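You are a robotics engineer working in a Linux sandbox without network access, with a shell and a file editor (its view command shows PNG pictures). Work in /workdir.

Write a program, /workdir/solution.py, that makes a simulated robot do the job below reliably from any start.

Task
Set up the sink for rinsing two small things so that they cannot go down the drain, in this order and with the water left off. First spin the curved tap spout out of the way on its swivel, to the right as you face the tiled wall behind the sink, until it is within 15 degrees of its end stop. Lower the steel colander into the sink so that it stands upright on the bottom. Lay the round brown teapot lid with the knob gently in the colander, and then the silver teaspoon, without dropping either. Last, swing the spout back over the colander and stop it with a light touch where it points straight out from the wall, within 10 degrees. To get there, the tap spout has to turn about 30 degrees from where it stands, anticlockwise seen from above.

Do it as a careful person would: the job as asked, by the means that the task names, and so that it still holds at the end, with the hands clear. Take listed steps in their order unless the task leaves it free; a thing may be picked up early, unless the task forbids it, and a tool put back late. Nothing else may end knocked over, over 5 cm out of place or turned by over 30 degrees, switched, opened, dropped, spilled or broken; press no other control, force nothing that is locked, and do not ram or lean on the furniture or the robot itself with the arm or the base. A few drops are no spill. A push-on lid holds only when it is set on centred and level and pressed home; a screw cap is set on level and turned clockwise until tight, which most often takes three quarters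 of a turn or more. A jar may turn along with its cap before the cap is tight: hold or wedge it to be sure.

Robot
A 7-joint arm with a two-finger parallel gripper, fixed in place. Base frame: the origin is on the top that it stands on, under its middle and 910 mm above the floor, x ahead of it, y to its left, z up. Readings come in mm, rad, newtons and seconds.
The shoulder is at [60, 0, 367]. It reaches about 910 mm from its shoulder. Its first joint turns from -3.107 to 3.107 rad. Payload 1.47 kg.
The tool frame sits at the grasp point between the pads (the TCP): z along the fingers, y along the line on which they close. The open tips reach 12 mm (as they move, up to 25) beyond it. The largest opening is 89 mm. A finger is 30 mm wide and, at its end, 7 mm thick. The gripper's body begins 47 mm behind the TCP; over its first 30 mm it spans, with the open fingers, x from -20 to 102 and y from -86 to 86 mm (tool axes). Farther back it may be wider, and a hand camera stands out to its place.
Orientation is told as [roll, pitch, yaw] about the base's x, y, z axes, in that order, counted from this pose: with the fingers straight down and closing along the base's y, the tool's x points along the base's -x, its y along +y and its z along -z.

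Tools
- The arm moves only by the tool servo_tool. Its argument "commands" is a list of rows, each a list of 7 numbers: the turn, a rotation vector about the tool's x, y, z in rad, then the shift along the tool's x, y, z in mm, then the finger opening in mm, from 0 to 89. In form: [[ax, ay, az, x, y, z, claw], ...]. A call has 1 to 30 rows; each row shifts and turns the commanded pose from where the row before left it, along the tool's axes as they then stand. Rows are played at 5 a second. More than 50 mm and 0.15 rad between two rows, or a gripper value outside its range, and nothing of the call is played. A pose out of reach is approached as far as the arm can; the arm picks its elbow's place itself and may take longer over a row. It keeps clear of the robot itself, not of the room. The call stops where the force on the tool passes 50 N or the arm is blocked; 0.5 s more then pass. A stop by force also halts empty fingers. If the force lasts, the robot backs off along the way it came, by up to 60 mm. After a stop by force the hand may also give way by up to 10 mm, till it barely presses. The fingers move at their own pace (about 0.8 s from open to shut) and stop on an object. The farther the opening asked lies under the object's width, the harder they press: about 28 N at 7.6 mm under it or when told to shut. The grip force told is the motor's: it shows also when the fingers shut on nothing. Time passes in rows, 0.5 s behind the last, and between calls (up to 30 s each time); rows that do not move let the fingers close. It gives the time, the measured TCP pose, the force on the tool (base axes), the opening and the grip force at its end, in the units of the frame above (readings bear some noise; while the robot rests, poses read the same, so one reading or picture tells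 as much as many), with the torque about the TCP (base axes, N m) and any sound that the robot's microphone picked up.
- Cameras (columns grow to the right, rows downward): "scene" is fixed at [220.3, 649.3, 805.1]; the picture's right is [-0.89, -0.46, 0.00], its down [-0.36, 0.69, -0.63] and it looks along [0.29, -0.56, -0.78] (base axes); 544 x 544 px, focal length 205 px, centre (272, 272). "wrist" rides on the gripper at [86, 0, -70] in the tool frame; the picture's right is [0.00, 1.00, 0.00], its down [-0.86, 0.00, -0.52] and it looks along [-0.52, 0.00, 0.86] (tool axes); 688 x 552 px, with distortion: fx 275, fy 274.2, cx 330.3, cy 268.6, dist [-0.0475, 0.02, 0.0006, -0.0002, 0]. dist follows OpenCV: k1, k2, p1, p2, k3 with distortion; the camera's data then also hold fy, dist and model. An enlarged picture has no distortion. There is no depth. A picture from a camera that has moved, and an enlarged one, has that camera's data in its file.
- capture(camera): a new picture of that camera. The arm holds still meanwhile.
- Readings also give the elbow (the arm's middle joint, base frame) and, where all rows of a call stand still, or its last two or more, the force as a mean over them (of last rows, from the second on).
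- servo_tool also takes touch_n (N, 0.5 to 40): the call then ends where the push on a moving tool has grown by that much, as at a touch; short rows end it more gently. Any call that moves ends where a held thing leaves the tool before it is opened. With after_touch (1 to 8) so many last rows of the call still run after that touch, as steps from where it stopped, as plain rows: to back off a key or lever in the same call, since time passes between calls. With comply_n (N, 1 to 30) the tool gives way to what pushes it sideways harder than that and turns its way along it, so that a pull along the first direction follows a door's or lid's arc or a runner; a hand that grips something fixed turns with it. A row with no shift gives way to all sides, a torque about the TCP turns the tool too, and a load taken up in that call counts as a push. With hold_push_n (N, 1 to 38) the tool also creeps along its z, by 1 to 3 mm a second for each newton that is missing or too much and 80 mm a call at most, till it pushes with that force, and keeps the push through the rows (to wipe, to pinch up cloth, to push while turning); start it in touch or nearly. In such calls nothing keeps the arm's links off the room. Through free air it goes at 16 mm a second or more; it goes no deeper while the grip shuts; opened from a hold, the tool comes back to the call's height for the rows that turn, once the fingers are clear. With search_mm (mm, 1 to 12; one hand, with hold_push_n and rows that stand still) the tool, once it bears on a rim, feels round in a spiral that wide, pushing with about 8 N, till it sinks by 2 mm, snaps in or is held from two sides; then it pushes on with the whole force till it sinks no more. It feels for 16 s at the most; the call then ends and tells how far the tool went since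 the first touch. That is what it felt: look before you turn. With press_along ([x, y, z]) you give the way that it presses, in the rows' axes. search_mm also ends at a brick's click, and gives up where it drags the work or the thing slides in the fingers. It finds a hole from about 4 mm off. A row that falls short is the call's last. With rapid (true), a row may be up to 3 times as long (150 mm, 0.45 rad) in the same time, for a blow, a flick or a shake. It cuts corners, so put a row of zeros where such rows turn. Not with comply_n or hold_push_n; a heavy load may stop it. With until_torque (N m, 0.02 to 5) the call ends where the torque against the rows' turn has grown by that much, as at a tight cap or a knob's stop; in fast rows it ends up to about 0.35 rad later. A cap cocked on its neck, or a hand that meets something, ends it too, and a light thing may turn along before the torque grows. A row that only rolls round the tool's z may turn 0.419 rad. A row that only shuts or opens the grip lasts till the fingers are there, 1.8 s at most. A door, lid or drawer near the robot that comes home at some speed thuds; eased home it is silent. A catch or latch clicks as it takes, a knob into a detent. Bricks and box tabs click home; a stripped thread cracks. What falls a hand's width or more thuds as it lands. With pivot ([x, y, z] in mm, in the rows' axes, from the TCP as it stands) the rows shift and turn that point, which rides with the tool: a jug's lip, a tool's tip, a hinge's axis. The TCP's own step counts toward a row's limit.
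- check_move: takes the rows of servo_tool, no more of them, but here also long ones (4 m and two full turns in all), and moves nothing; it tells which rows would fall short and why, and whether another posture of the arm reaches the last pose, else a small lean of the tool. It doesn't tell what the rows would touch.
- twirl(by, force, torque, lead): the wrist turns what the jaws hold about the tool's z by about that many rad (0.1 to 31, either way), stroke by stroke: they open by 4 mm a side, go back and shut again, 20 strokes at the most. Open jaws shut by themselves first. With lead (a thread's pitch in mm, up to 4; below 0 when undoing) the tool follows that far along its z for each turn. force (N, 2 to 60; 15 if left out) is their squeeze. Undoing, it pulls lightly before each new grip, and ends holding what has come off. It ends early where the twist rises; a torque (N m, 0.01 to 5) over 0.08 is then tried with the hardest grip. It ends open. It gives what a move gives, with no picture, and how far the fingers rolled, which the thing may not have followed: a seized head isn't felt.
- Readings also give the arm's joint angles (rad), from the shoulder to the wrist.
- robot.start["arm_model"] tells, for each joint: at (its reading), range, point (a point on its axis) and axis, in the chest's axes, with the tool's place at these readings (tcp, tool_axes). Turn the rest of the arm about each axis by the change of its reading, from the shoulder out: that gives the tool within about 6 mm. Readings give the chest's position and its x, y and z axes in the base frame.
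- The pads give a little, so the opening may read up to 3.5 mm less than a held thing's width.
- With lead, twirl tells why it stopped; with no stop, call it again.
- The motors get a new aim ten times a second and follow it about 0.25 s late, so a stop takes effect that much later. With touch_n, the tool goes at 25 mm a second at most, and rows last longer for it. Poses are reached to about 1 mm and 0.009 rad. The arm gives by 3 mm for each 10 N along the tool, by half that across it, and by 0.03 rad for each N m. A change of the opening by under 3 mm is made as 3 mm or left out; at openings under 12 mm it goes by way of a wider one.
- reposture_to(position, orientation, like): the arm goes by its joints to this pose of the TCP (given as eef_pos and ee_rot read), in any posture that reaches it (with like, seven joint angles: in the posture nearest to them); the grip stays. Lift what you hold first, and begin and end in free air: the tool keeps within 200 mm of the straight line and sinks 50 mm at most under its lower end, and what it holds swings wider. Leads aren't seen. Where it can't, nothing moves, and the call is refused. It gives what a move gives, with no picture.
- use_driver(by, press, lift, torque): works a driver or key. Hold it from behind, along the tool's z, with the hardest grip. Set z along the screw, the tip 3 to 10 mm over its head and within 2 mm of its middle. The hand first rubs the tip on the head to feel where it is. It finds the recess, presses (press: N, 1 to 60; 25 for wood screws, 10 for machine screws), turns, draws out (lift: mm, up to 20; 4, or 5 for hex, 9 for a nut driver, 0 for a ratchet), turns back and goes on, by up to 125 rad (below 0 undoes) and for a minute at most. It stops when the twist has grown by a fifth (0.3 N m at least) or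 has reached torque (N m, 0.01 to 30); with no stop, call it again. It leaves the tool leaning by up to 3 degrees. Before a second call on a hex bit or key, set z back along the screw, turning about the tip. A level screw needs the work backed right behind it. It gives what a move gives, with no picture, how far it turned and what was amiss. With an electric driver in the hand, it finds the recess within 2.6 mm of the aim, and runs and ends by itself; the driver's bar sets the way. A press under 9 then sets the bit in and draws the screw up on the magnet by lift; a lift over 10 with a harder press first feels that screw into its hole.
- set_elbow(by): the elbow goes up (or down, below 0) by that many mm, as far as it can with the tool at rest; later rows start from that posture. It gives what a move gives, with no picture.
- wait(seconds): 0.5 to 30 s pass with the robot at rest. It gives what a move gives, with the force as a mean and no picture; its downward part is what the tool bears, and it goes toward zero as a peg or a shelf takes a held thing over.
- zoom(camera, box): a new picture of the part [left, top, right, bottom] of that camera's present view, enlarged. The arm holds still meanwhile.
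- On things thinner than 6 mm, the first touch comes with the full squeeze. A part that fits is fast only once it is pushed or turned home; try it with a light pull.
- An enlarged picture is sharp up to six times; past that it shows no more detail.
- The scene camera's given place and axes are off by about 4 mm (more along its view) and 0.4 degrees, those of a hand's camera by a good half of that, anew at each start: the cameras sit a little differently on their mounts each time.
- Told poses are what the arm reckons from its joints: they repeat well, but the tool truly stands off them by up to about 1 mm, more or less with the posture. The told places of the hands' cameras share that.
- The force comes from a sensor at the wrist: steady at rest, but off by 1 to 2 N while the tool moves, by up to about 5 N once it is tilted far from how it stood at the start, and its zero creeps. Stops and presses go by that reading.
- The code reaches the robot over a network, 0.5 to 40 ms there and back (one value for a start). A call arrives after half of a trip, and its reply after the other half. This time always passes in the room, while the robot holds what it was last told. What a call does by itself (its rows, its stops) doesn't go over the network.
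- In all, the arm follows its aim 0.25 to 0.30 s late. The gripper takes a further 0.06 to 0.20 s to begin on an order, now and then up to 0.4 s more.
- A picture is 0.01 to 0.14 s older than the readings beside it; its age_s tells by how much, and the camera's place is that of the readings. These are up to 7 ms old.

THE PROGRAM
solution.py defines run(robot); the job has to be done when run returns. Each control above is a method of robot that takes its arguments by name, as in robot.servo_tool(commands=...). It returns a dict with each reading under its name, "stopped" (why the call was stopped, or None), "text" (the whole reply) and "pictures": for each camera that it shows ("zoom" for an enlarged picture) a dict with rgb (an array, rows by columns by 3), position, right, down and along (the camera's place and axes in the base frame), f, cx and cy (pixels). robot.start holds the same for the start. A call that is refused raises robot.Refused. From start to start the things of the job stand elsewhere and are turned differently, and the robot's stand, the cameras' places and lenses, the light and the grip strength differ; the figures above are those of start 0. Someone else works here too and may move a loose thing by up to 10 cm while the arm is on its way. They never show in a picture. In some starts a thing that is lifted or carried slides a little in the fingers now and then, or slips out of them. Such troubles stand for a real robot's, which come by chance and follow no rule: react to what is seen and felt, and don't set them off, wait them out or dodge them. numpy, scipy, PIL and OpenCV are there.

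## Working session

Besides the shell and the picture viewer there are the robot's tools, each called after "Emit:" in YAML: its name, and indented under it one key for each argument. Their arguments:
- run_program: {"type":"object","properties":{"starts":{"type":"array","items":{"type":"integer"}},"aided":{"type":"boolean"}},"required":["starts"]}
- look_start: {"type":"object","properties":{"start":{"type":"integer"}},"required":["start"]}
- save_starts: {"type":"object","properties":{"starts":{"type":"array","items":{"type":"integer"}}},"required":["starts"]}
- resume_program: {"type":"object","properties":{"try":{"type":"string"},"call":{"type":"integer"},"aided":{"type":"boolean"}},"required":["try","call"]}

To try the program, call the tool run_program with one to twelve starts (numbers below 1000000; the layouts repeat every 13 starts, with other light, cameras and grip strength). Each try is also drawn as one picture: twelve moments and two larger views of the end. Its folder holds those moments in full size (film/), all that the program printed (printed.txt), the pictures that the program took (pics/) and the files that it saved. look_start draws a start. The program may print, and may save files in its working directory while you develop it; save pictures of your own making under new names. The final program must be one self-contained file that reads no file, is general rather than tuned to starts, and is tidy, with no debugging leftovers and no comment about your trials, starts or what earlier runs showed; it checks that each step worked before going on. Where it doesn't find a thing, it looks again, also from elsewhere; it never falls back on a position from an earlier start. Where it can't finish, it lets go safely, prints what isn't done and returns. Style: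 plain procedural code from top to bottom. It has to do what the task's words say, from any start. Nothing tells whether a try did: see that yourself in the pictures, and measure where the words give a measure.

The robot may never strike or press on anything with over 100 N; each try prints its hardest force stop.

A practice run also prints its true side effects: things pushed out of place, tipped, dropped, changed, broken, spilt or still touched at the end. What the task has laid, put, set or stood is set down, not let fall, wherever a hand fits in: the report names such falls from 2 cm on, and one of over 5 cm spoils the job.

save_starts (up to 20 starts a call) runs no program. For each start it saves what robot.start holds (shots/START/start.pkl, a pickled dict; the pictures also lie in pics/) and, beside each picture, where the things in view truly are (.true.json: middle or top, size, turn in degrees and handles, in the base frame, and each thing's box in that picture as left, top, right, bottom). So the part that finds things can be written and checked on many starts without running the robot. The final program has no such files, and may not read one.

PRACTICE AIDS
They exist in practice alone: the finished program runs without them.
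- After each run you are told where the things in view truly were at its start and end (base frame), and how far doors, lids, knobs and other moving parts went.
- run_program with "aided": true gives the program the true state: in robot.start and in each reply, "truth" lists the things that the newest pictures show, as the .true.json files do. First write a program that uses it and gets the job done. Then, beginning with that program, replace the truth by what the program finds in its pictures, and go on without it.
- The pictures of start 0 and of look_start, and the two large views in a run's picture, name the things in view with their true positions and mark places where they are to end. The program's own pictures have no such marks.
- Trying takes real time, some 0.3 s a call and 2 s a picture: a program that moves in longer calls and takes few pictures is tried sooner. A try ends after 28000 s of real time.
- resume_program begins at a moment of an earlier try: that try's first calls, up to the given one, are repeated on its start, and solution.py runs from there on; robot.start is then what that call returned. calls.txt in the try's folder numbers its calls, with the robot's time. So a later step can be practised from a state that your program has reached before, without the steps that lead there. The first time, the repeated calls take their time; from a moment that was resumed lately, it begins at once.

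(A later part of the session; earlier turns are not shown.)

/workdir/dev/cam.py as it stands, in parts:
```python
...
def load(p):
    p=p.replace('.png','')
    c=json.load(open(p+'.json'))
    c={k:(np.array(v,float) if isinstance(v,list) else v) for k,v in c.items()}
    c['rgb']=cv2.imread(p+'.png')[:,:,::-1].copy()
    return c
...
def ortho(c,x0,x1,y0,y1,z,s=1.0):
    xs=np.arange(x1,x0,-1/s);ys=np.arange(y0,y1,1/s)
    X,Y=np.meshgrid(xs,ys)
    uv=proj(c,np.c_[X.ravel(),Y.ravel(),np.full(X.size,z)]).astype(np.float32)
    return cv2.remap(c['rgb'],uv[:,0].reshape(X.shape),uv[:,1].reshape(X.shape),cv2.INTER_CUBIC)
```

View /workdir/m.png

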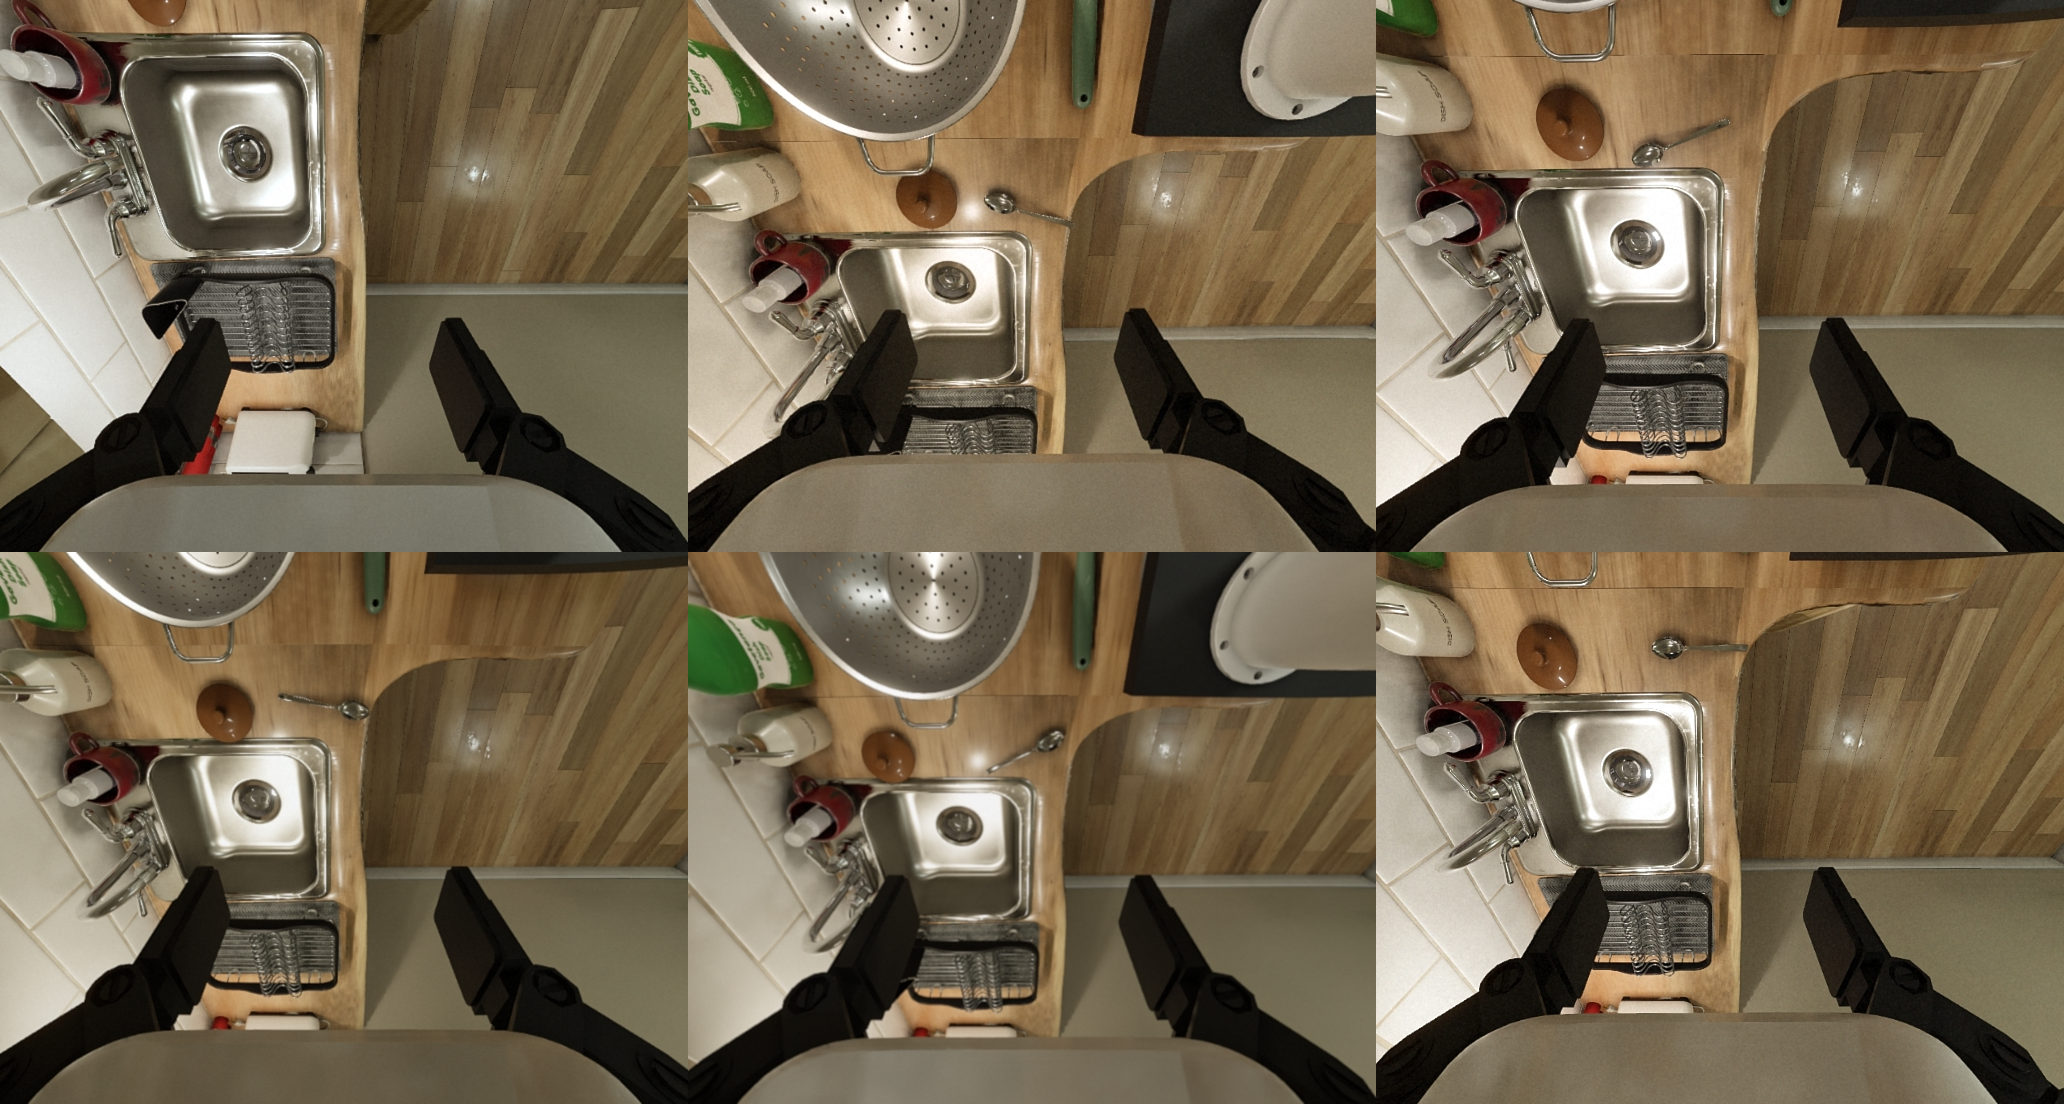

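```bash
cd /workdir/dev; cat > kin.py <<'E'
import numpy as np,pickle
from scipy.spatial.transform import Rotation as Ro
d0=pickle.load(open('/workdir/shots/0/start.pkl','rb'))
M=d0['arm_model'];CH=np.array([0,0,367.])
def chain(q):
    R=np.eye(3);t=np.zeros(3);pts=[];axs=[];Ts=[]
    for i in range(7):
        p=R@np.array(M['point'][i])+t;a=R@np.array(M['axis'][i]);a/=np.linalg.norm(a)
        pts.append(p+CH);axs.append(a)
        Q=Ro.from_rotvec(a*(q[i]-M['at'][i])).as_matrix()
        R=Q@R;t=Q@(t-p)+p;Ts.append((R,t+CH))
    return np.array(pts),np.array(axs),R@np.array(M['tcp'])+t+CH,R@np.array(M['tool_axes']).T
if __name__=='__main__':
    np.set_printoptions(precision=2,suppress=True)
    for x in chain(np.zeros(7)):print(x)
    for i in range(20):
        d=pickle.load(open(f'/workdir/shots/{i}/start.pkl','rb'))
        p,a,t,R=chain(d['joint angles']);w=d['pictures']['wrist']
        Rt=Ro.from_euler('xyz',d['ee_rot']).as_matrix()@np.diag([-1,1,-1])
        print(i,t-d['eef_pos'],p[3]-d['elbow'],Rt.T@(w['position']-d['eef_pos']),Rt.T@w['along'],Rt.T@w['right'])
E
python3 kin.py
```

```text
[[  60.      0.    367.  ]
 [  60.      0.    367.  ]
 [  59.99    0.01  660.06]
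 [ 112.46    0.03  659.98]
 [  34.93   -0.01 1002.56]
 [  34.93   -0.01 1002.56]
 [ -41.07   -0.01 1099.5 ]]
[[ 0.  0.  1.]
 [-0.  1.  0.]
 [-0. -0.  1.]
 [-0.  1.  0.]
 [ 0. -0.  1.]
 [ 0.  1.  0.]
 [ 0. -0.  1.]]
[ -41.16    0.   1249.3 ]
[[-1. -0.  0.]
 [ 0. -1. -0.]
 [ 0. -0.  1.]]
0 [-0.2  -0.66 -0.23] [-0.08 -0.12  0.52] [ 86.1    0.53 -70.3 ] [-0.52  0.    0.85] [ 0.  1. -0.]
1 [0.37 0.44 0.27] [0.06 0.05 0.3 ] [ 86.3  -0.2 -70.1] [-0.52  0.    0.86] [-0.  1. -0.]
2 [-0.11 -0.45  0.16] [-0.33 -0.17  0.19] [ 85.9    0.53 -70.2 ] [-0.52  0.    0.86] [ 0.  1. -0.]
3 [-0.2  0.   0.2] [0.58 0.6  0.32] [ 85.2  -0.8 -70.3] [-0.52  0.    0.86] [-0.  1. -0.]
4 [ 0.26 -0.05  0.16] [ 0.44  0.21 -0.15] [ 84.65  -0.04 -70.22] [-0.52 -0.    0.86] [-0.  1. -0.]
5 [ 0.26  0.15 -0.19] [-0.22 -0.49 -0.04] [ 84.6   -0.34 -70.4 ] [-0.52  0.    0.86] [ 0.  1. -0.]
6 [-0.24  0.16 -0.47] [ 0.15 -0.2   0.38] [ 86.1    0.23 -70.2 ] [-0.52 -0.    0.86] [0. 1. 0.]
7 [-0.1  -0.01  0.22] [-0.06 -0.37  0.34] [ 84.76   0.76 -70.77] [-0.52  0.    0.86] [-0.  1. -0.]
8 [-0.51 -0.11  0.17] [-0.44 -0.09  0.86] [ 85.1    0.13 -70.4 ] [-0.52 -0.    0.86] [-0.  1.  0.]
9 [0.02 0.69 1.03] [-0.07  0.37 -0.08] [ 85.7    0.74 -70.5 ] [-0.52 -0.    0.86] [0. 1. 0.]
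10 [-0.19 -0.29  0.11] [ 0.2  -0.26 -0.41] [ 84.8   0.6 -70.1] [-0.52  0.    0.86] [ 0.  1. -0.]
11 [-0.48  0.11  0.04] [-0.61 -0.17  0.21] [ 85.6  -0.4 -70.1] [-0.52 -0.    0.86] [0. 1. 0.]
12 [ 0.29  0.09 -0.21] [-0.52  0.34  0.32] [ 86.1  -0.6 -70. ] [-0.52 -0.    0.85] [0. 1. 0.]
13 [ 0.13 -0.07  0.18] [-0.09  0.12 -0.46] [ 86.5  -0.3 -70. ] [-0.52 -0.    0.86] [-0.  1.  0.]
14 [ 0.06 -0.24  0.1 ] [ 0.29  0.21 -0.15] [ 86.2   -0.07 -70.5 ] [-0.52 -0.    0.86] [-0.  1.  0.]
15 [ 0.27  0.22 -0.31] [0.15 0.14 0.27] [ 85.17  -0.97 -70.31] [-0.52  0.    0.86] [0. 1. 0.]
16 [0.03 0.15 0.02] [-0.07 -0.29 -0.09] [ 86.5   0.4 -70.4] [-0.52 -0.    0.86] [-0.  1.  0.]
17 [-0.22  0.4   0.24] [ 0.12 -0.69  0.16] [ 86.1    0.39 -70.5 ] [-0.52 -0.    0.86] [-0.  1.  0.]
18 [ 0.36 -0.11 -0.01] [-0.41  0.28 -0.16] [ 85.46  -0.87 -70.27] [-0.52  0.    0.86] [ 0.  1. -0.]
19 [-0.14  0.22  0.14] [ 0.05 -0.04 -0.31] [ 86.6   -0.43 -70.3 ] [-0.52 -0.    0.86] [-0.  1. -0.]
```

```bash
cd /workdir; cat > dev/lib0.py <<'E'
import numpy as np, time
from scipy.spatial.transform import Rotation as Ro
R0=np.diag([-1.,1,-1])
S={}
def Rz(d): return Ro.from_euler('z',d,degrees=True).as_matrix()
def Rx(d): return Ro.from_euler('x',d,degrees=True).as_matrix()
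def Ry(d): return Ro.from_euler('y',d,degrees=True).as_matrix()
def ori(yaw,pitch=0,roll=0): return Rz(yaw)@R0@Ry(pitch)@Rx(roll)
def note(r,tag=''):
    S['r']=r;S['p']=np.array(r['eef_pos']);S['R']=Ro.from_euler('xyz',r['ee_rot']).as_matrix()@R0
    print(tag,'t',r['time'],r['eef_pos'],r['ee_rot'],'q',r['joint angles'],'el',r['elbow'],'F',r['contact_force'],'T',r['wrist_torque'],'w',r['gripper_width'],r['gripper_force'],'STOP' if r['stopped'] else '',r['stopped'] or '',list(r.get('pictures',{})))
    return r
def rows_to(p,R,claw,step=40,ang=.13,p0=None,Rs=None):
    p0=S['p'] if p0 is None else p0;Rs=S['R'] if Rs is None else Rs
    p=np.array(p,float);rv=Ro.from_matrix(Rs.T@R).as_rotvec()
    n=int(max(1,np.ceil(np.linalg.norm(p-p0)/step),np.ceil(np.linalg.norm(rv)/ang)))
    rows=[]
    for i in range(n):
        Ri=Rs@Ro.from_rotvec(rv*i/n).as_matrix()
        rows.append([*map(float,rv/n),*map(float,Ri.T@(p-p0)/n),float(claw)])
    return rows
def go(robot,p,R=None,claw=None,step=40,ang=.13,**k):
    if claw is not None:S['claw']=claw
    R=S['R'] if R is None else R
    rows=rows_to(p,R,S.get('claw',89),step,ang)
    while rows:
        r=note(robot.servo_tool(commands=rows[:30],**k),f'go {np.round(p,1)}');rows=rows[30:]
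        if r['stopped']:break
    return r
def px(c,P):
    q=np.array([c['right'],c['down'],c['along']])@(np.array(P)-c['position'])
    return q[0]/q[2]*c['f']+c['cx'],q[1]/q[2]*c['f']+c['cy'],q[2]
def zoom_at(robot,cam,P,size):
    c=robot.capture(camera=cam)['pictures'][cam]
    u,v,d=px(c,P);h=size/2*c['f']/d;H,W=c['rgb'].shape[:2]
    b=[int(max(0,u-h)),int(max(0,v-h)),int(min(W,u+h)),int(min(H,v+h))]
    r=robot.zoom(camera=cam,box=b);z=r['pictures']['zoom'];print('zoom',b,z['rgb'].shape,z['f'])
    return z
E
cat dev/lib0.py > solution.py; cat >> solution.py <<'E'
def run(robot):
    note(robot.start)
    zoom_at(robot,'scene',[400,-450,50],700)
    go(robot,[250,-200,300],ori(0))
    zoom_at(robot,'scene',[482,-570,100],350)
    print(S['r']['text'])
    go(robot,[400,-200,300],ori(0),claw=0)
    zoom_at(robot,'scene',[20,-360,60],400)
    zoom_at(robot,'wrist',[473,-405,0],500)
    go(robot,[400,-200,300],ori(90))
    go(robot,[400,-200,300],ori(180))
    go(robot,[480,-230,300],ori(270))
    zoom_at(robot,'wrist',[482,-570,120],300)
    zoom_at(robot,'wrist',[473,-405,-50],500)
    go(robot,[480,-300,180],ori(270,-30))
    zoom_at(robot,'wrist',[482,-570,120],300)
    go(robot,[330,-280,250],ori(270,0))
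    zoom_at(robot,'wrist',[482,-570,120],300)
    go(robot,[230,-240,250],ori(200,0))
    zoom_at(robot,'wrist',[20,-360,60],400)
E
```

```text
(no output)
```

Emit:
run_program:
  starts: [3]

```text
start 3: the program ran to its end; ended at 18 s after 26 calls; force stops 0; side effects: none; picture: runs/003_start3/film.png
truly, at the start (base frame, mm): tap spout middle [464.0, -558.0, 161.0], turned to 25.0 degrees (shut 8.0, open 60.0); colander middle [20.0, -360.0, 63.0], turned -180.0 degrees; sink top [473.0, -405.0, -138.0], turned -180.0 degrees; teapot lid middle [228.0, -378.0, 20.0], turned -1.0 degrees; teaspoon middle [249.0, -231.0, 7.0], turned -109.0 degrees; soap pump middle [192.0, -571.0, 146.0], slid to -0.0 (shut 0.0, open 14.0); dish brush middle [-10.0, -185.0, 20.0], turned -174.0 degrees; dish soap middle [95.0, -575.0, 113.0], turned -172.0 degrees; spray cap middle [331.0, -594.0, 100.0], turned 180.0 degrees; soap dispenser middle [192.0, -588.0, 62.0], turned -180.0 degrees
truly, at the end (base frame, mm): tap spout middle [464.0, -558.0, 161.0], turned to 25.0 degrees (shut 8.0, open 60.0); colander middle [20.0, -360.0, 63.0], turned -180.0 degrees; sink top [473.0, -405.0, -138.0], turned -180.0 degrees; teapot lid middle [228.0, -378.0, 20.0], turned -1.0 degrees; teaspoon middle [249.0, -231.0, 7.0], turned -109.0 degrees; soap pump middle [192.0, -571.0, 146.0], slid to -0.0 (shut 0.0, open 14.0); dish brush middle [-10.0, -185.0, 20.0], turned -174.0 degrees; dish soap middle [95.0, -575.0, 113.0], turned -172.0 degrees; spray cap middle [331.0, -594.0, 100.0], turned 180.0 degrees; soap dispenser middle [192.0, -588.0, 62.0], turned -180.0 degrees; small pump spray middle [331.0, -594.0, 52.0], turned 180.0 degrees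; red moose mug middle [313.0, -591.0, 35.0], turned -180.0 degrees
truly, parts that move: tap spout turns from 8 (shut) to 60 (open) degrees: 25 at the start, 25 to 25 on the way, 25 at the end; soap pump slides from 0 (shut) to 14 (open) mm: -0 at the start, -0 to -0 on the way, -0 at the end; hot tap handle turns from 0 (shut) to 75 (open) degrees: 0 at the start, 0 to 0 on the way, 0 at the end; cold tap handle turns from 0 (shut) to 75 (open) degrees: -0 at the start, -0 to -0 on the way, -0 at the end
scene', 'wrist']
zoom [184, 270, 333, 419] (544, 544, 3) 899.3
go [ 250 -200  300] t 1.0 [250.0, -199.2, 300.1] [-0.002, 0.004, 0.0] q [-1.072, -0.695, 0.239, 2.7, 0.164, 1.127, 2.183] el [0.0, 136.0, 625.2] F [0.2, 0.2, 0.4] T [-0.02, 0.02, 0.01] w 88.7 0.1   []
zoom [207, 287, 276, 356] (544, 544, 3) 1942.1
time: 1.0
eef_pos: [250.0, -199.2, 300.1]
ee_rot: [-0.002, 0.004, 0.0]
contact_force: [0.2, 0.2, 0.4]
wrist_torque: [-0.02, 0.02, 0.01]
gripper_width: 88.7
gripper_force: 0.1
joint angles: [-1.072, -0.695, 0.239, 2.7, 0.164, 1.127, 2.183]
elbow: [0.0, 136.0, 625.2]
joints allow a turn about the tool's z of: [1.92, -6.283]
chest position: [-0.1, -0.0, 367.0]
chest axes: [[1.0, 0.0, 0.0], [0.0, 1.0, 0.0], [0.0, 0.0, 1.0]]
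go [ 400 -200  300] t 2.5 [400.3, -200.2, 300.4] [0.004, -0.002, -0.004] q [-1.044, -0.248, 0.483, 2.351, 0.14, 1.016, 2.499] el [68.1, 36.0, 662.0] F [-0.2, 0.2, -0.1] T [-0.04, -0.03, 0.0] w 0.0 23.0   []
zoom [299, 307, 389, 397] (544, 544, 3) 1488.9
zoom [17, 56, 361, 401] (548, 688, 3) 424.3
go [ 400 -200  300] t 5.7 [400.2, -200.6, 300.2] [0.002, 0.0, 1.578] q [-0.831, -0.227, 0.284, 2.349, 0.073, 1.012, 0.97] el [60.1, 22.2, 663.9] F [0.1, -0.1, 0.1] T [0.0, 0.02, 0.0] w 0.0 22.9   []
go [ 400 -200  300] t 8.8 [399.5, -200.8, 300.1] [0.004, 0.009, 3.138] q [-0.7, -0.229, 0.157, 2.361, 0.044, 0.998, -0.565] el [53.1, 17.0, 664.0] F [0.2, -0.2, -0.1] T [0.03, 0.03, 0.0] w 0.0 22.7   []
go [ 480 -230  300] t 11.9 [480.9, -229.9, 299.9] [-0.007, 0.002, -1.569] q [-0.593, 0.065, 0.096, 2.042, -0.009, 1.042, -2.065] el [122.1, -36.1, 656.1] F [0.1, -0.2, 0.0] T [0.02, 0.02, 0.0] w 0.0 22.9   []
zoom [236, 322, 426, 512] (548, 688, 3) 765.1
zoom [187, 132, 465, 410] (548, 688, 3) 529.8
go [ 480 -300  180] t 13.5 [480.1, -299.9, 179.5] [0.0, -0.52, -1.567] q [-0.456, 0.283, -0.061, 2.225, -0.918, 0.555, -1.307] el [177.1, -61.0, 634.0] F [0.2, 0.2, 0.1] T [-0.02, 0.04, -0.03] w 0.0 22.8   []
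zoom [219, 243, 442, 466] (548, 688, 3) 659.7
go [ 330 -280  250] t 15.1 [329.8, -279.7, 250.9] [0.005, -0.005, -1.574] q [-0.675, -0.171, -0.126, 2.461, -0.03, 0.843, -2.347] el [56.9, -5.9, 665.0] F [0.3, -0.1, 0.2] T [0.02, 0.04, 0.0] w 0.0 22.6   []
zoom [331, 317, 556, 541] (548, 688, 3) 649.2
go [ 230 -240  250] t 17.7 [229.7, -239.4, 249.5] [0.002, -0.002, -2.791] q [-0.944, -0.518, -0.009, 2.758, -0.007, 0.902, -1.297] el [0.8, 80.0, 648.0] F [0.3, -0.3, -0.2] T [0.05, 0.05, 0.0] w 0.0 22.8   []
zoom [217, 228, 499, 510] (548, 688, 3) 519.1
```

```bash
cd /workdir; ls runs/003_start3 runs/003_start3/pics; cat runs/003_start3/calls.txt; cat > dev/mont.py <<'E'
import sys,cv2,numpy as np
def mont(ims,cols,out,W=None):
    ims=[cv2.imread(i) if isinstance(i,str) else i for i in ims]
    if W: ims=[cv2.resize(i,(W,int(i.shape[0]*W/i.shape[1])),interpolation=cv2.INTER_AREA if i.shape[1]>W else cv2.INTER_CUBIC) for i in ims]
    h=max(i.shape[0] for i in ims);w=max(i.shape[1] for i in ims)
    rows=(len(ims)+cols-1)//cols
    M=np.zeros((rows*h,cols*w,3),np.uint8)
    for k,i in enumerate(ims):
        if i.ndim==2:i=cv2.cvtColor(i,cv2.COLOR_GRAY2BGR)
        M[k//cols*h:k//cols*h+i.shape[0],k%cols*w:k%cols*w+i.shape[1]]=i
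    cv2.imwrite(out,M)
if __name__=='__main__':
    mont(sys.argv[2:],int(sys.argv[1]),'/workdir/m.png')
E
python3 dev/mont.py 3 runs/003_start3/pics/*zoom.png
```

```text
runs/003_start3:
calls.txt
film
film.png
pics
printed.txt
solution.py

runs/003_start3/pics:
000_scene.json
000_scene.png
000_wrist.json
000_wrist.png
001_scene.json
001_scene.png
002_zoom.json
002_zoom.png
004_scene.json
004_scene.png
005_zoom.json
005_zoom.png
007_scene.json
007_scene.png
008_zoom.json
008_zoom.png
009_wrist.json
009_wrist.png
010_zoom.json
010_zoom.png
015_wrist.json
015_wrist.png
016_zoom.json
016_zoom.png
017_wrist.json
017_wrist.png
018_zoom.json
018_zoom.png
020_wrist.json
020_wrist.png
021_zoom.json
021_zoom.png
024_wrist.json
024_wrist.png
025_zoom.json
025_zoom.png
027_wrist.json
027_wrist.png
028_zoom.json
028_zoom.png
1 0.0 s capture
2 0.0 s zoom
3 1.0 s servo_tool
4 1.0 s capture
5 1.0 s zoom
6 2.5 s servo_tool
7 2.5 s capture
8 2.5 s zoom
9 2.5 s capture
10 2.5 s zoom
11 5.7 s servo_tool
12 8.8 s servo_tool
13 11.9 s servo_tool
14 11.9 s capture
15 11.9 s zoom
16 12.0 s capture
17 12.0 s zoom
18 13.5 s servo_tool
19 13.5 s capture
20 13.6 s zoom
21 15.1 s servo_tool
22 15.1 s capture
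23 15.1 s zoom
24 17.7 s servo_tool
25 17.7 s capture
26 17.7 s zoom
```

View /workdir/m.png

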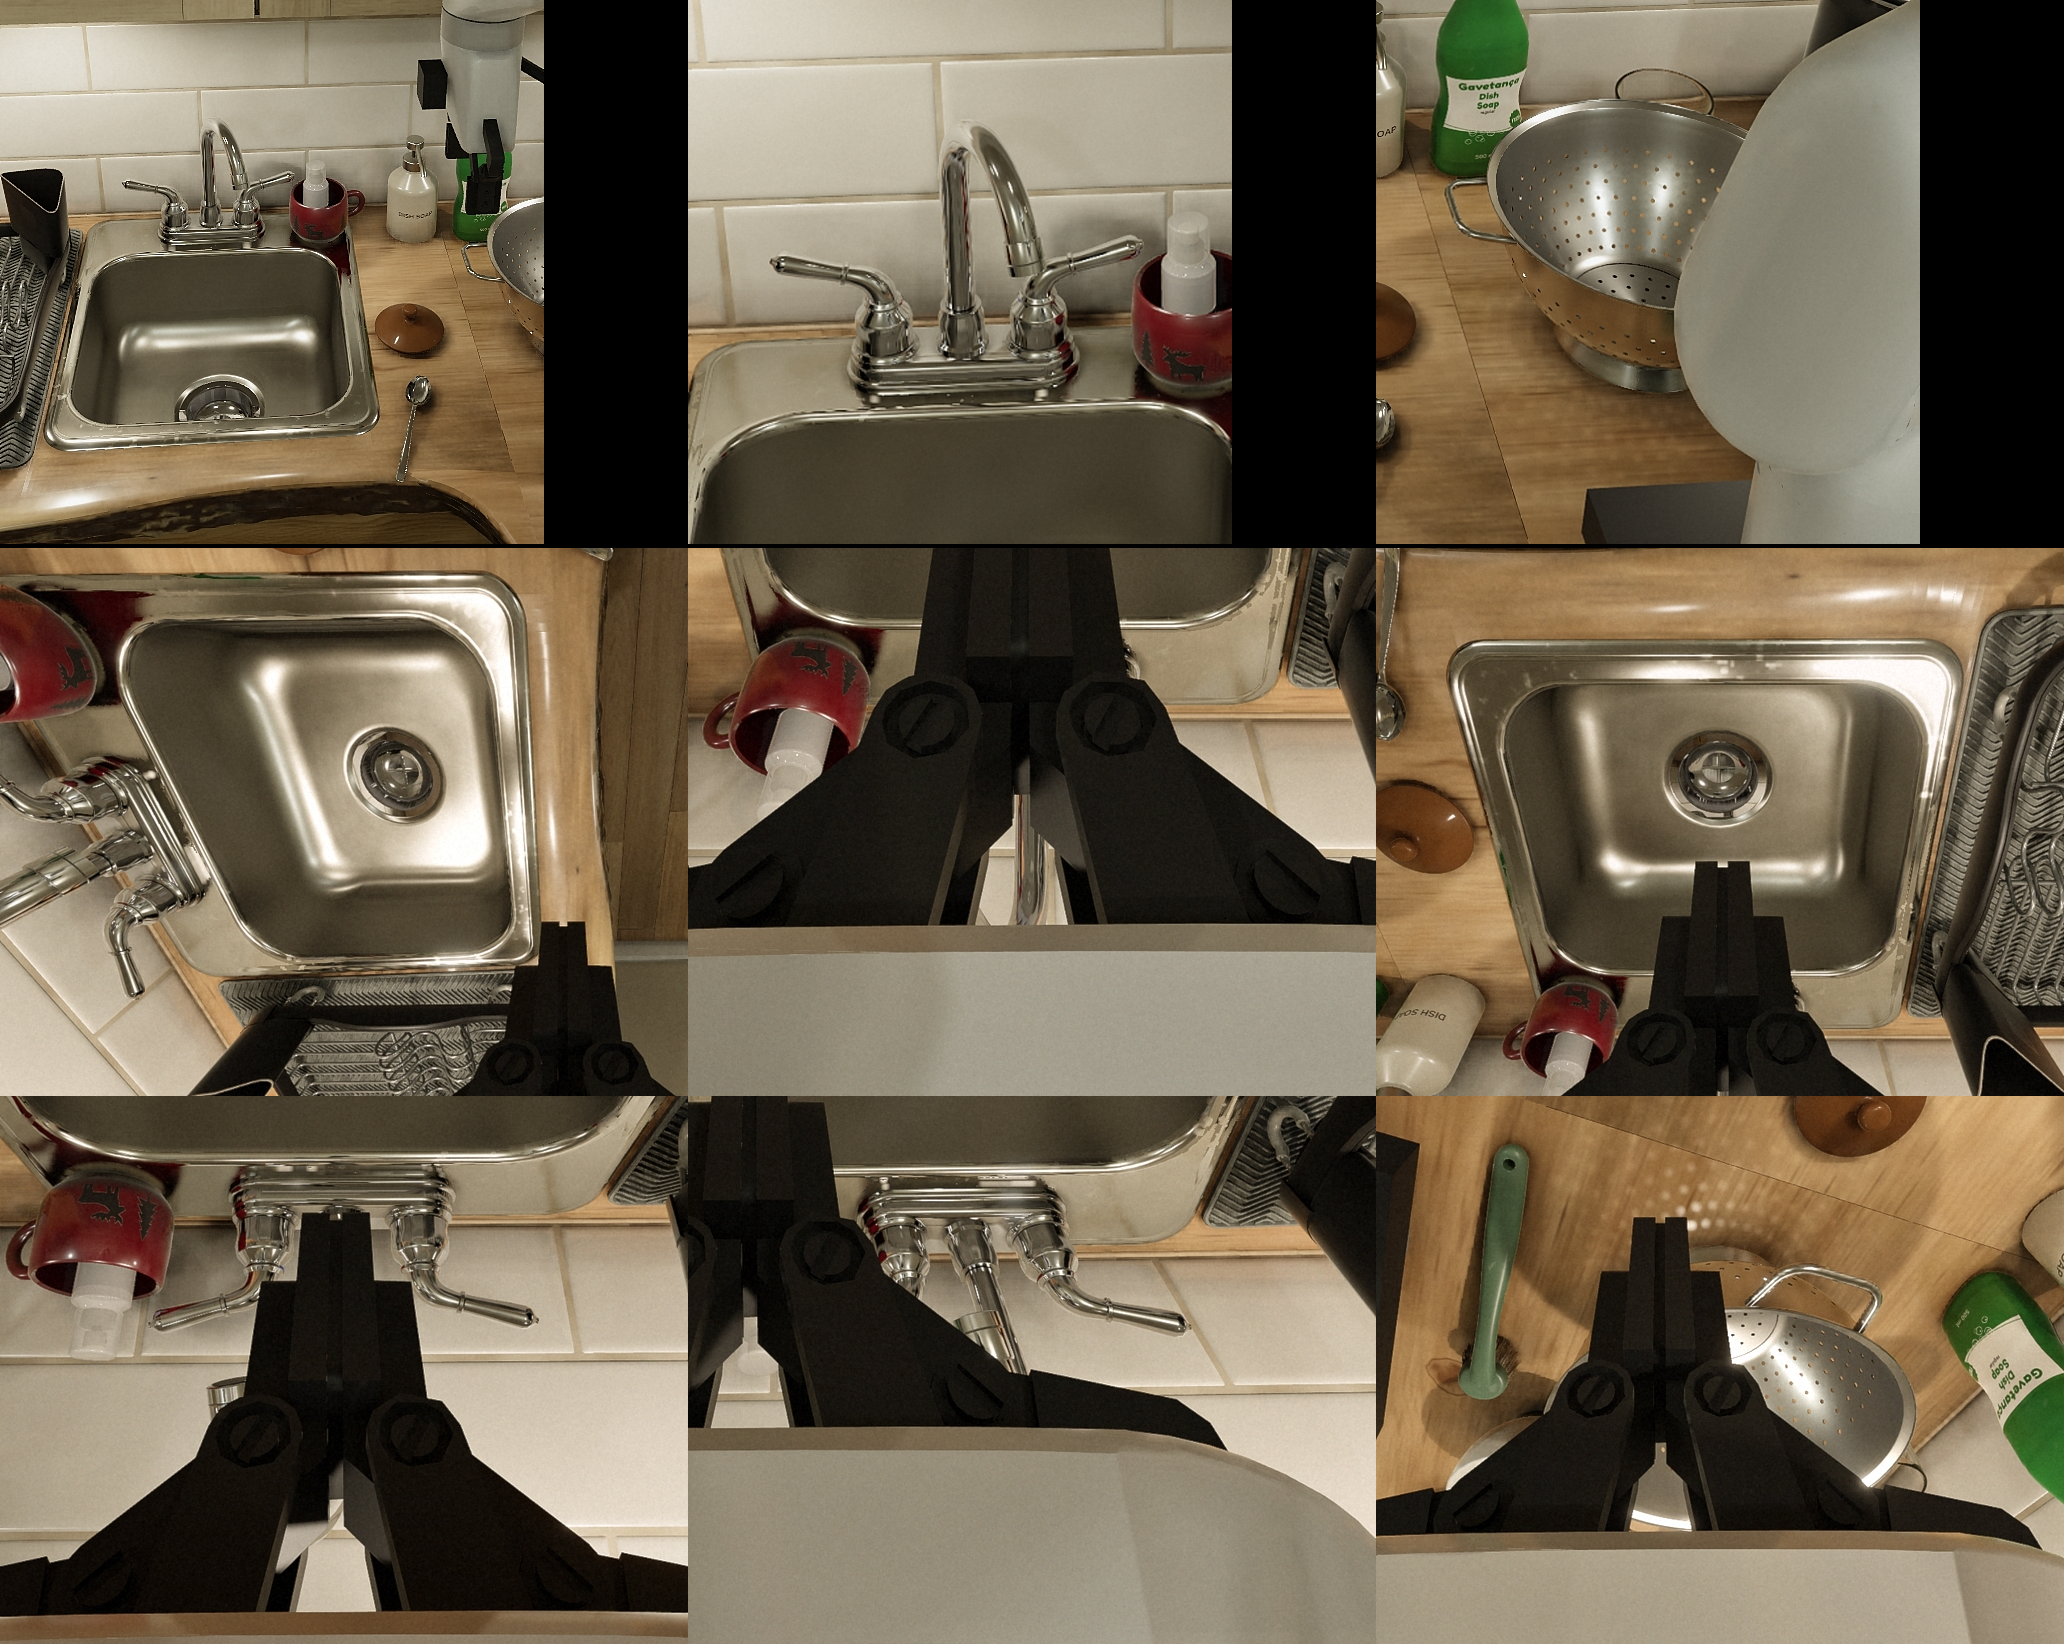

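```bash
cd /workdir/dev; cat >> cam.py <<'E'
def grid(im,x0,x1,y0,y1,s,step=50):
    im=np.ascontiguousarray(im[:,:,::-1])
    for x in range(int(np.ceil(x0/step)*step),int(x1),step):
        u=int(round((x1-x)*s));cv2.line(im,(u,0),(u,im.shape[0]),(0,255,255),1);cv2.putText(im,str(x),(u+2,12),0,.45,(0,0,255),1)
    for y in range(int(np.ceil(y0/step)*step),int(y1),step):
        v=int(round((y-y0)*s));cv2.line(im,(0,v),(im.shape[1],v),(0,255,255),1);cv2.putText(im,str(y),(2,v-2),0,.45,(0,0,255),1)
    return im
E
python3 -c "
from cam import *
from mont import mont
P='../runs/003_start3/pics/'
b=(180,720,-680,-140)
ims=[grid(ortho(load(P+n),*b,2,1.7),*b,1.7) for n in ['002_zoom','010_zoom','018_zoom']]
ims.append(grid(ortho(load(P+'018_zoom'),*b,-138,1.7),*b,1.7))
mont(ims,2,'../m.png')
"; cat ../runs/003_start3/pics/018_zoom.json
```

```text
{"position": [481.6, -144.7, 370.5], "right": [1.0, 0.0012, -0.0065], "down": [0.0044, -0.8566, 0.5159], "along": [-0.0049, -0.516, -0.8565], "f": 529.8, "cx": 352.4, "cy": 269.4, "age_s": 0.031}
```

View /workdir/m.png

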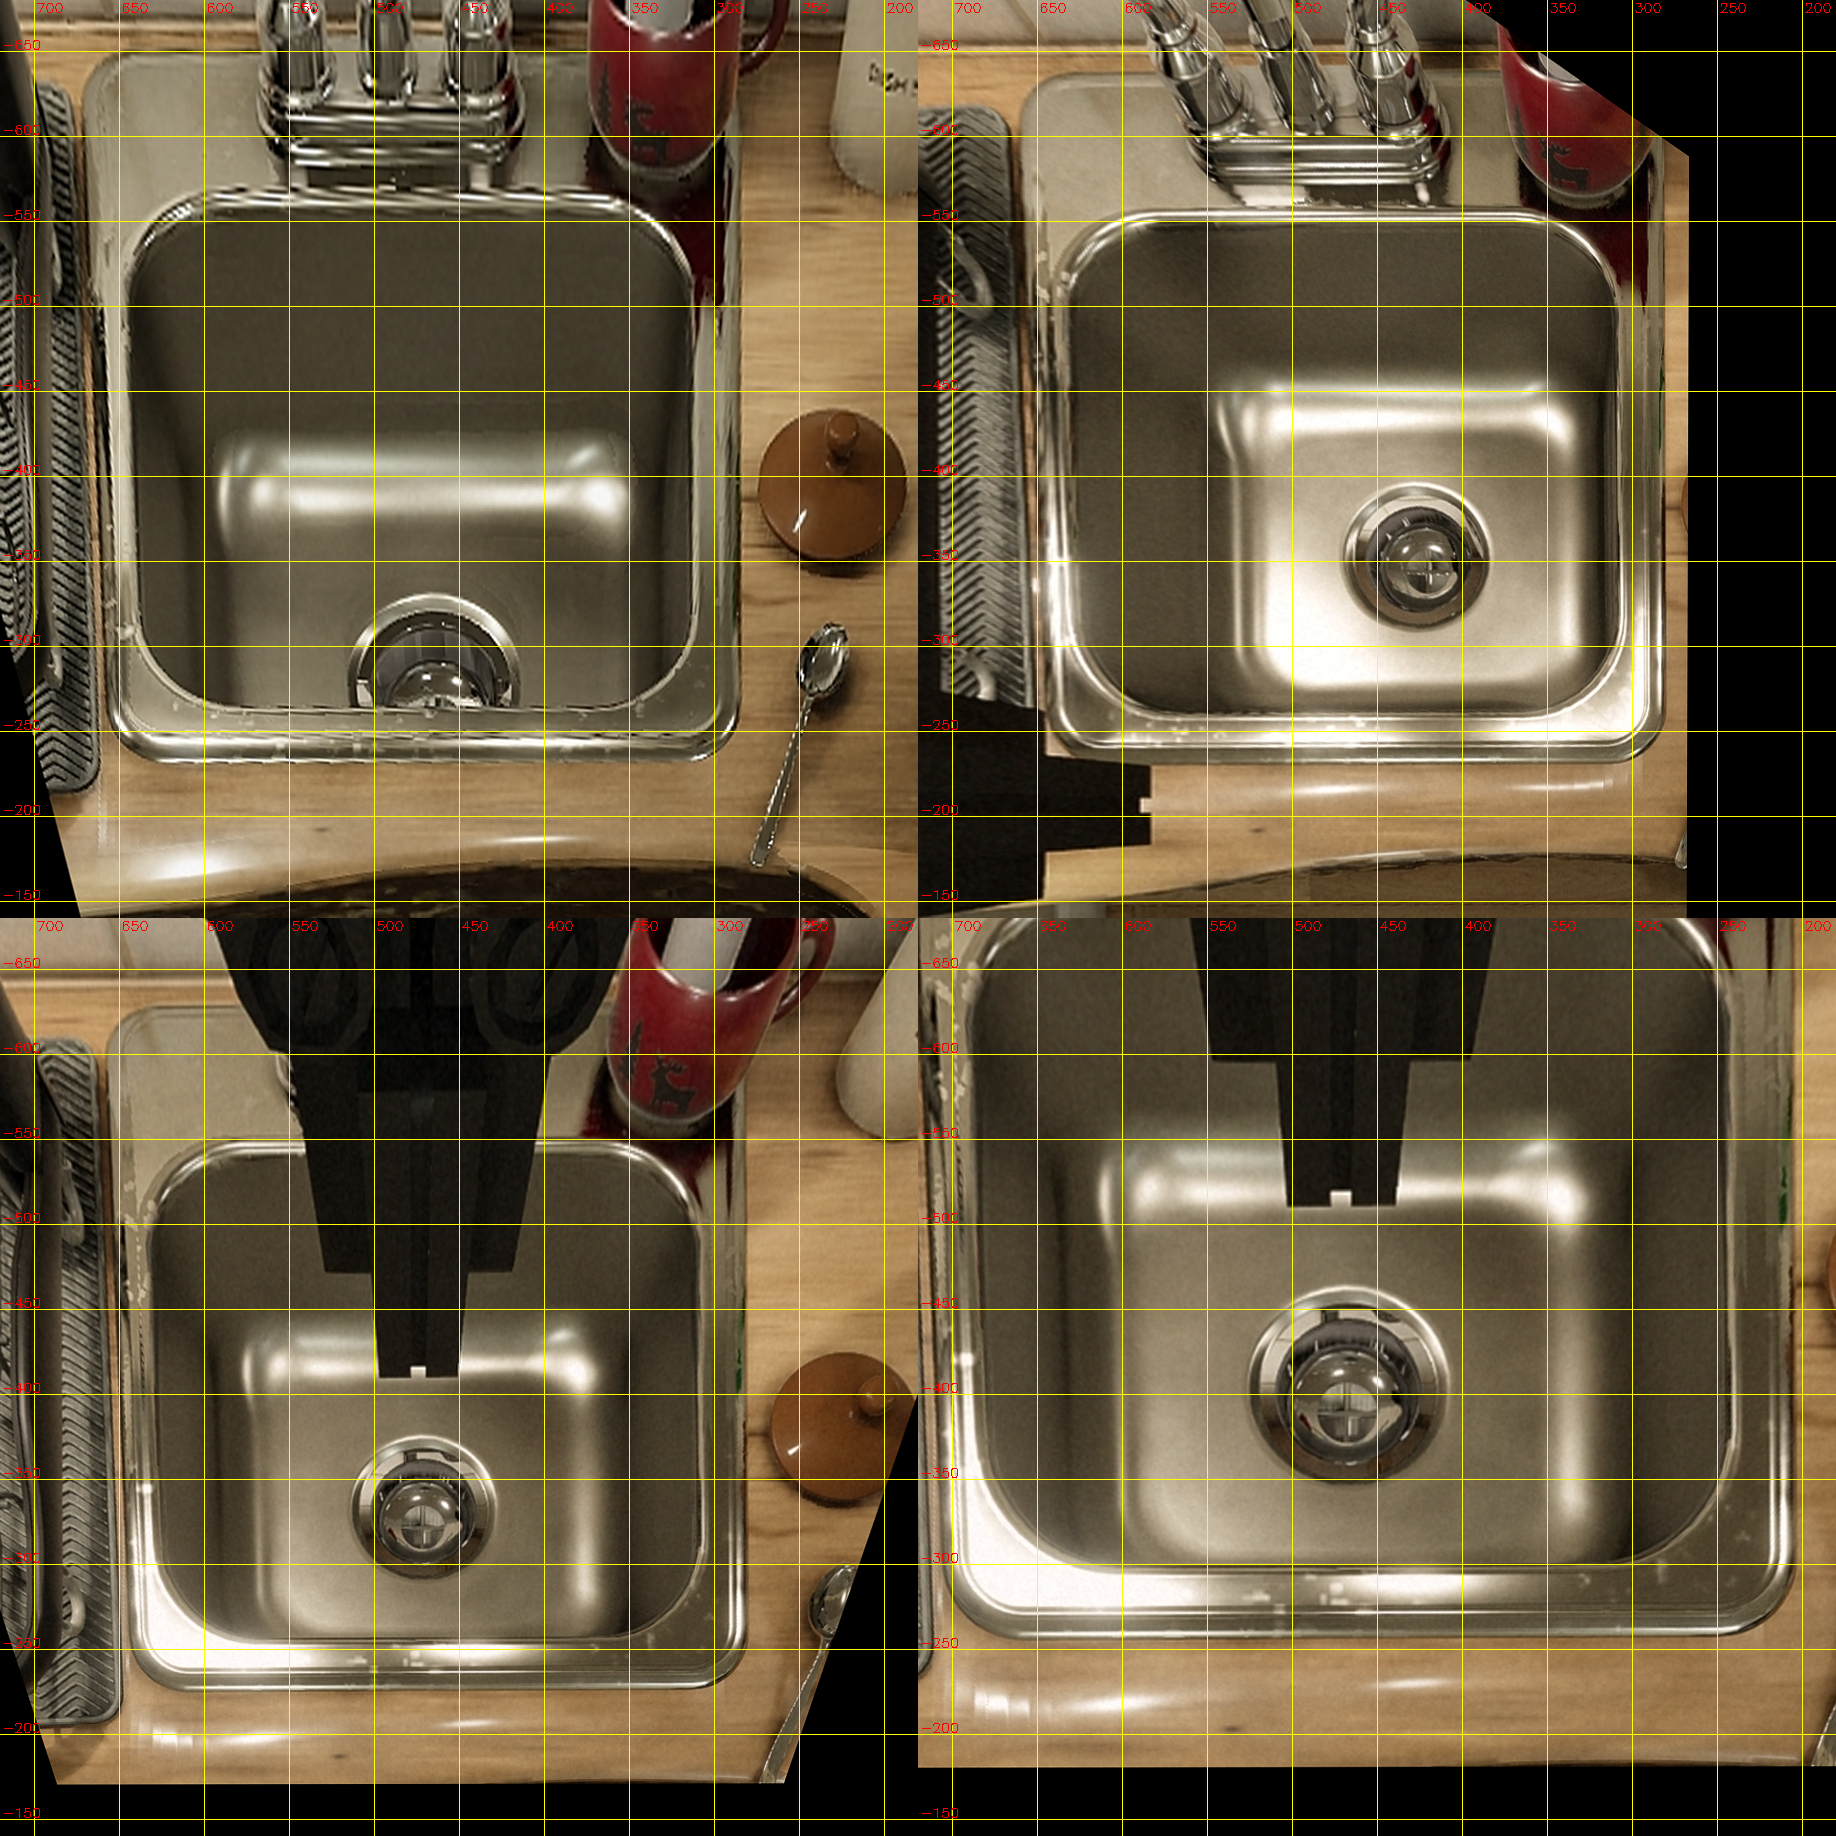

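```bash
cd /workdir; cat >> dev/lib0.py <<'E'
CAM=np.array([86.,0,-70])
def view(robot,campos,R,claw=89):
    return go(robot,np.array(campos,float)-R@CAM,R,claw)
E
cat dev/lib0.py > solution.py; cat >> solution.py <<'E'
def run(robot):
    note(robot.start)
    go(robot,[350,-200,280],ori(0))
    go(robot,[350,-200,280],ori(90,15))
    view(robot,[473,-380,340],ori(90,31))
    zoom_at(robot,'scene',[20,-360,60],400)
    zoom_at(robot,'wrist',[482,-570,120],300)
    view(robot,[482,-380,200],ori(90,75))
    zoom_at(robot,'wrist',[482,-570,120],280)
    view(robot,[482,-500,370],ori(90,55))
    zoom_at(robot,'wrist',[482,-570,150],280)
    view(robot,[620,-420,240],ori(45,60))
    zoom_at(robot,'wrist',[482,-570,120],280)
    view(robot,[330,-300,300],ori(45,40))
    view(robot,[330,-300,190],ori(10,70))
    zoom_at(robot,'wrist',[20,-360,60],340)
    zoom_at(robot,'wrist',[228,-378,20],120)
    zoom_at(robot,'scene',S['p']-70*S['R'][:,2],400)
    view(robot,[280,-300,300],ori(45,31))
    zoom_at(robot,'wrist',[249,-231,5],180)
    view(robot,[20,-360,370],ori(45,31))
    zoom_at(robot,'wrist',[20,-360,125],340)
E
```

```text
(no output)
```

Emit:
run_program:
  starts: [3]

```text
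start 3: the program ran to its end; ended at 22 s after 30 calls; force stops 0; side effects: none; picture: runs/004_start3/film.png
truly, at the start (base frame, mm): tap spout middle [464.0, -558.0, 161.0], turned to 25.0 degrees (shut 8.0, open 60.0); colander middle [20.0, -360.0, 63.0], turned -180.0 degrees; sink top [473.0, -405.0, -138.0], turned -180.0 degrees; teapot lid middle [228.0, -378.0, 20.0], turned -1.0 degrees; teaspoon middle [249.0, -231.0, 7.0], turned -109.0 degrees; soap pump middle [192.0, -571.0, 146.0], slid to -0.0 (shut 0.0, open 14.0); dish brush middle [-10.0, -185.0, 20.0], turned -174.0 degrees; dish soap middle [95.0, -575.0, 113.0], turned -172.0 degrees; spray cap middle [331.0, -594.0, 100.0], turned 180.0 degrees; soap dispenser middle [192.0, -588.0, 62.0], turned -180.0 degrees
truly, at the end (base frame, mm): tap spout middle [464.0, -558.0, 161.0], turned to 25.0 degrees (shut 8.0, open 60.0); colander middle [20.0, -360.0, 63.0], turned -180.0 degrees; sink top [473.0, -405.0, -138.0], turned -180.0 degrees; teapot lid middle [228.0, -378.0, 20.0], turned -1.0 degrees; teaspoon middle [249.0, -231.0, 7.0], turned -109.0 degrees; dish brush middle [-10.0, -185.0, 20.0], turned -174.0 degrees; soap pump middle [192.0, -571.0, 146.0], slid to -0.0 (shut 0.0, open 14.0); dish soap middle [95.0, -575.0, 113.0], turned -172.0 degrees; tumbler middle [-50.0, -530.0, 46.0], turned -180.0 degrees; kettle lid middle [-237.0, -507.0, 215.0], turned to -0.0 degrees (shut 0.0, open 82.0); cereal bowl middle [-210.0, -265.0, 34.0], turned -180.0 degrees; soap dispenser middle [192.0, -588.0, 62.0], turned -180.0 degrees; kettle switch middle [-243.0, -397.0, 38.0], turned to 0.0 degrees (shut 0.0, open 14.0); kettle middle [-262.0,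 -494.0, 114.0], turned 155.0 degrees; kettle base middle [-234.0, -508.0, 12.0], turned 155.0 degrees; spray cap middle [331.0, -594.0, 100.0], turned 180.0 degrees
truly, parts that move: tap spout turns from 8 (shut) to 60 (open) degrees: 25 at the start, 25 to 25 on the way, 25 at the end; soap pump slides from 0 (shut) to 14 (open) mm: -0 at the start, -0 to -0 on the way, -0 at the end; cold tap handle turns from 0 (shut) to 75 (open) degrees: -0 at the start, -0 to -0 on the way, -0 at the end; hot tap handle turns from 0 (shut) to 75 (open) degrees: 0 at the start, 0 to 0 on the way, 0 at the end; kettle lid turns from 0 (shut) to 82 (open) degrees: -0 at the start, -0 to -0 on the way, -0 at the end; kettle switch turns from 0 (shut) to 14 (open) degrees: 0 at the start, 0 to 0 on the way, 0 at the end
2.9, 657.9] F [0.2, 0.0, 0.1] T [-0.01, 0.02, 0.0] w 88.7 0.2   []
go [ 350 -200  280] t 6.2 [350.9, -199.1, 280.7] [0.0, 0.262, 1.571] q [-0.761, -0.45, 0.271, 2.648, -0.154, 0.806, 1.161] el [9.8, 67.2, 653.1] F [0.3, 0.1, 0.0] T [-0.02, 0.03, -0.01] w 88.7 0.2   []
go [ 473.  -342.3  235.7] t 7.7 [473.4, -342.3, 235.1] [0.002, 0.539, 1.569] q [-0.908, 0.218, 0.347, 2.162, -0.918, 0.674, 1.703] el [142.9, -77.0, 642.0] F [0.0, 0.0, 0.2] T [0.01, -0.01, 0.01] w 88.7 0.1   []
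zoom [299, 307, 389, 397] (544, 544, 3) 1488.9
zoom [129, 0, 507, 217] (548, 688, 3) 486.8
go [ 482.  -425.4   98.8] t 9.7 [481.3, -425.9, 99.0] [-0.008, 1.311, 1.566] q [-0.583, 0.836, 0.112, 1.955, -1.988, 1.223, 2.775] el [274.1, -134.0, 525.0] F [-0.2, -0.1, 0.1] T [0.02, 0.0, 0.0] w 88.7 0.0   []
zoom [127, 0, 534, 354] (548, 688, 3) 412.6
go [ 482.  -508.   259.4] t 11.2 [482.1, -477.3, 203.7] [0.021, 1.077, 1.6] q [-0.764, 0.541, 0.12, 1.943, -1.796, 0.831, 2.363] el [205.9, -131.1, 591.0] F [-0.3, 0.1, 0.3] T [0.04, -0.02, 0.02] w 88.7 0.0 STOP stopped in row 5: the arm was blocked; the commanded pose is now the measured one []
zoom [137, 52, 526, 442] (548, 688, 3) 374.3
go [ 607.5 -432.5  130.5] t 13.4 [588.7, -436.4, 140.3] [0.005, 1.048, 0.904] q [-0.405, 1.524, 0.147, 0.377, -1.126, 1.674, 2.012] el [334.0, -108.9, 329.0] F [0.1, 0.1, 0.3] T [0.02, 0.0, -0.01] w 88.7 0.1   []
zoom [144, 0, 520, 318] (548, 688, 3) 459.3
go [ 344.8 -285.2  191.1] t 16.0 [344.2, -286.2, 191.2] [-0.003, 0.7, 0.785] q [-0.822, 0.195, 0.358, 2.314, -0.843, 1.094, 2.47] el [144.9, -64.1, 645.1] F [0.1, 0.0, 0.1] T [0.0, 0.01, 0.0] w 88.7 0.0   []
go [ 294.2 -306.3   85.2] t 17.9 [294.7, -304.7, 85.3] [0.011, 1.227, 0.183] q [-0.658, 0.948, 0.171, 1.689, -0.74, 1.7, 2.896] el [277.8, -157.0, 496.0] F [0.5, 0.5, 0.4] T [0.01, -0.02, 0.04] w 88.7 0.0   []
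zoom [169, 0, 479, 273] (548, 688, 3) 533.9
zoom [168, 211, 330, 372] (548, 688, 3) 917.3
zoom [219, 308, 318, 407] (544, 544, 3) 1353.6
go [ 306.6 -273.4  195.7] t 20.2 [306.0, -274.4, 196.6] [-0.007, 0.537, 0.787] q [-0.949, -0.019, 0.363, 2.515, -0.698, 0.885, 2.283] el [100.3, -24.0, 661.1] F [0.2, 0.1, 0.1] T [0.0, 0.03, -0.01] w 88.7 0.0   []
zoom [314, 209, 482, 377] (548, 688, 3) 879.2
go [  46.6 -333.4  265.7] t 22.3 [45.9, -332.4, 265.6] [0.002, 0.541, 0.784] q [-1.332, -0.604, -0.094, 2.875, -0.81, 0.696, 1.534] el [26.2, 119.0, 637.9] F [0.4, 0.2, 0.2] T [-0.01, 0.05, -0.01] w 88.7 0.1   []
zoom [138, 76, 520, 457] (548, 688, 3) 383.3
```

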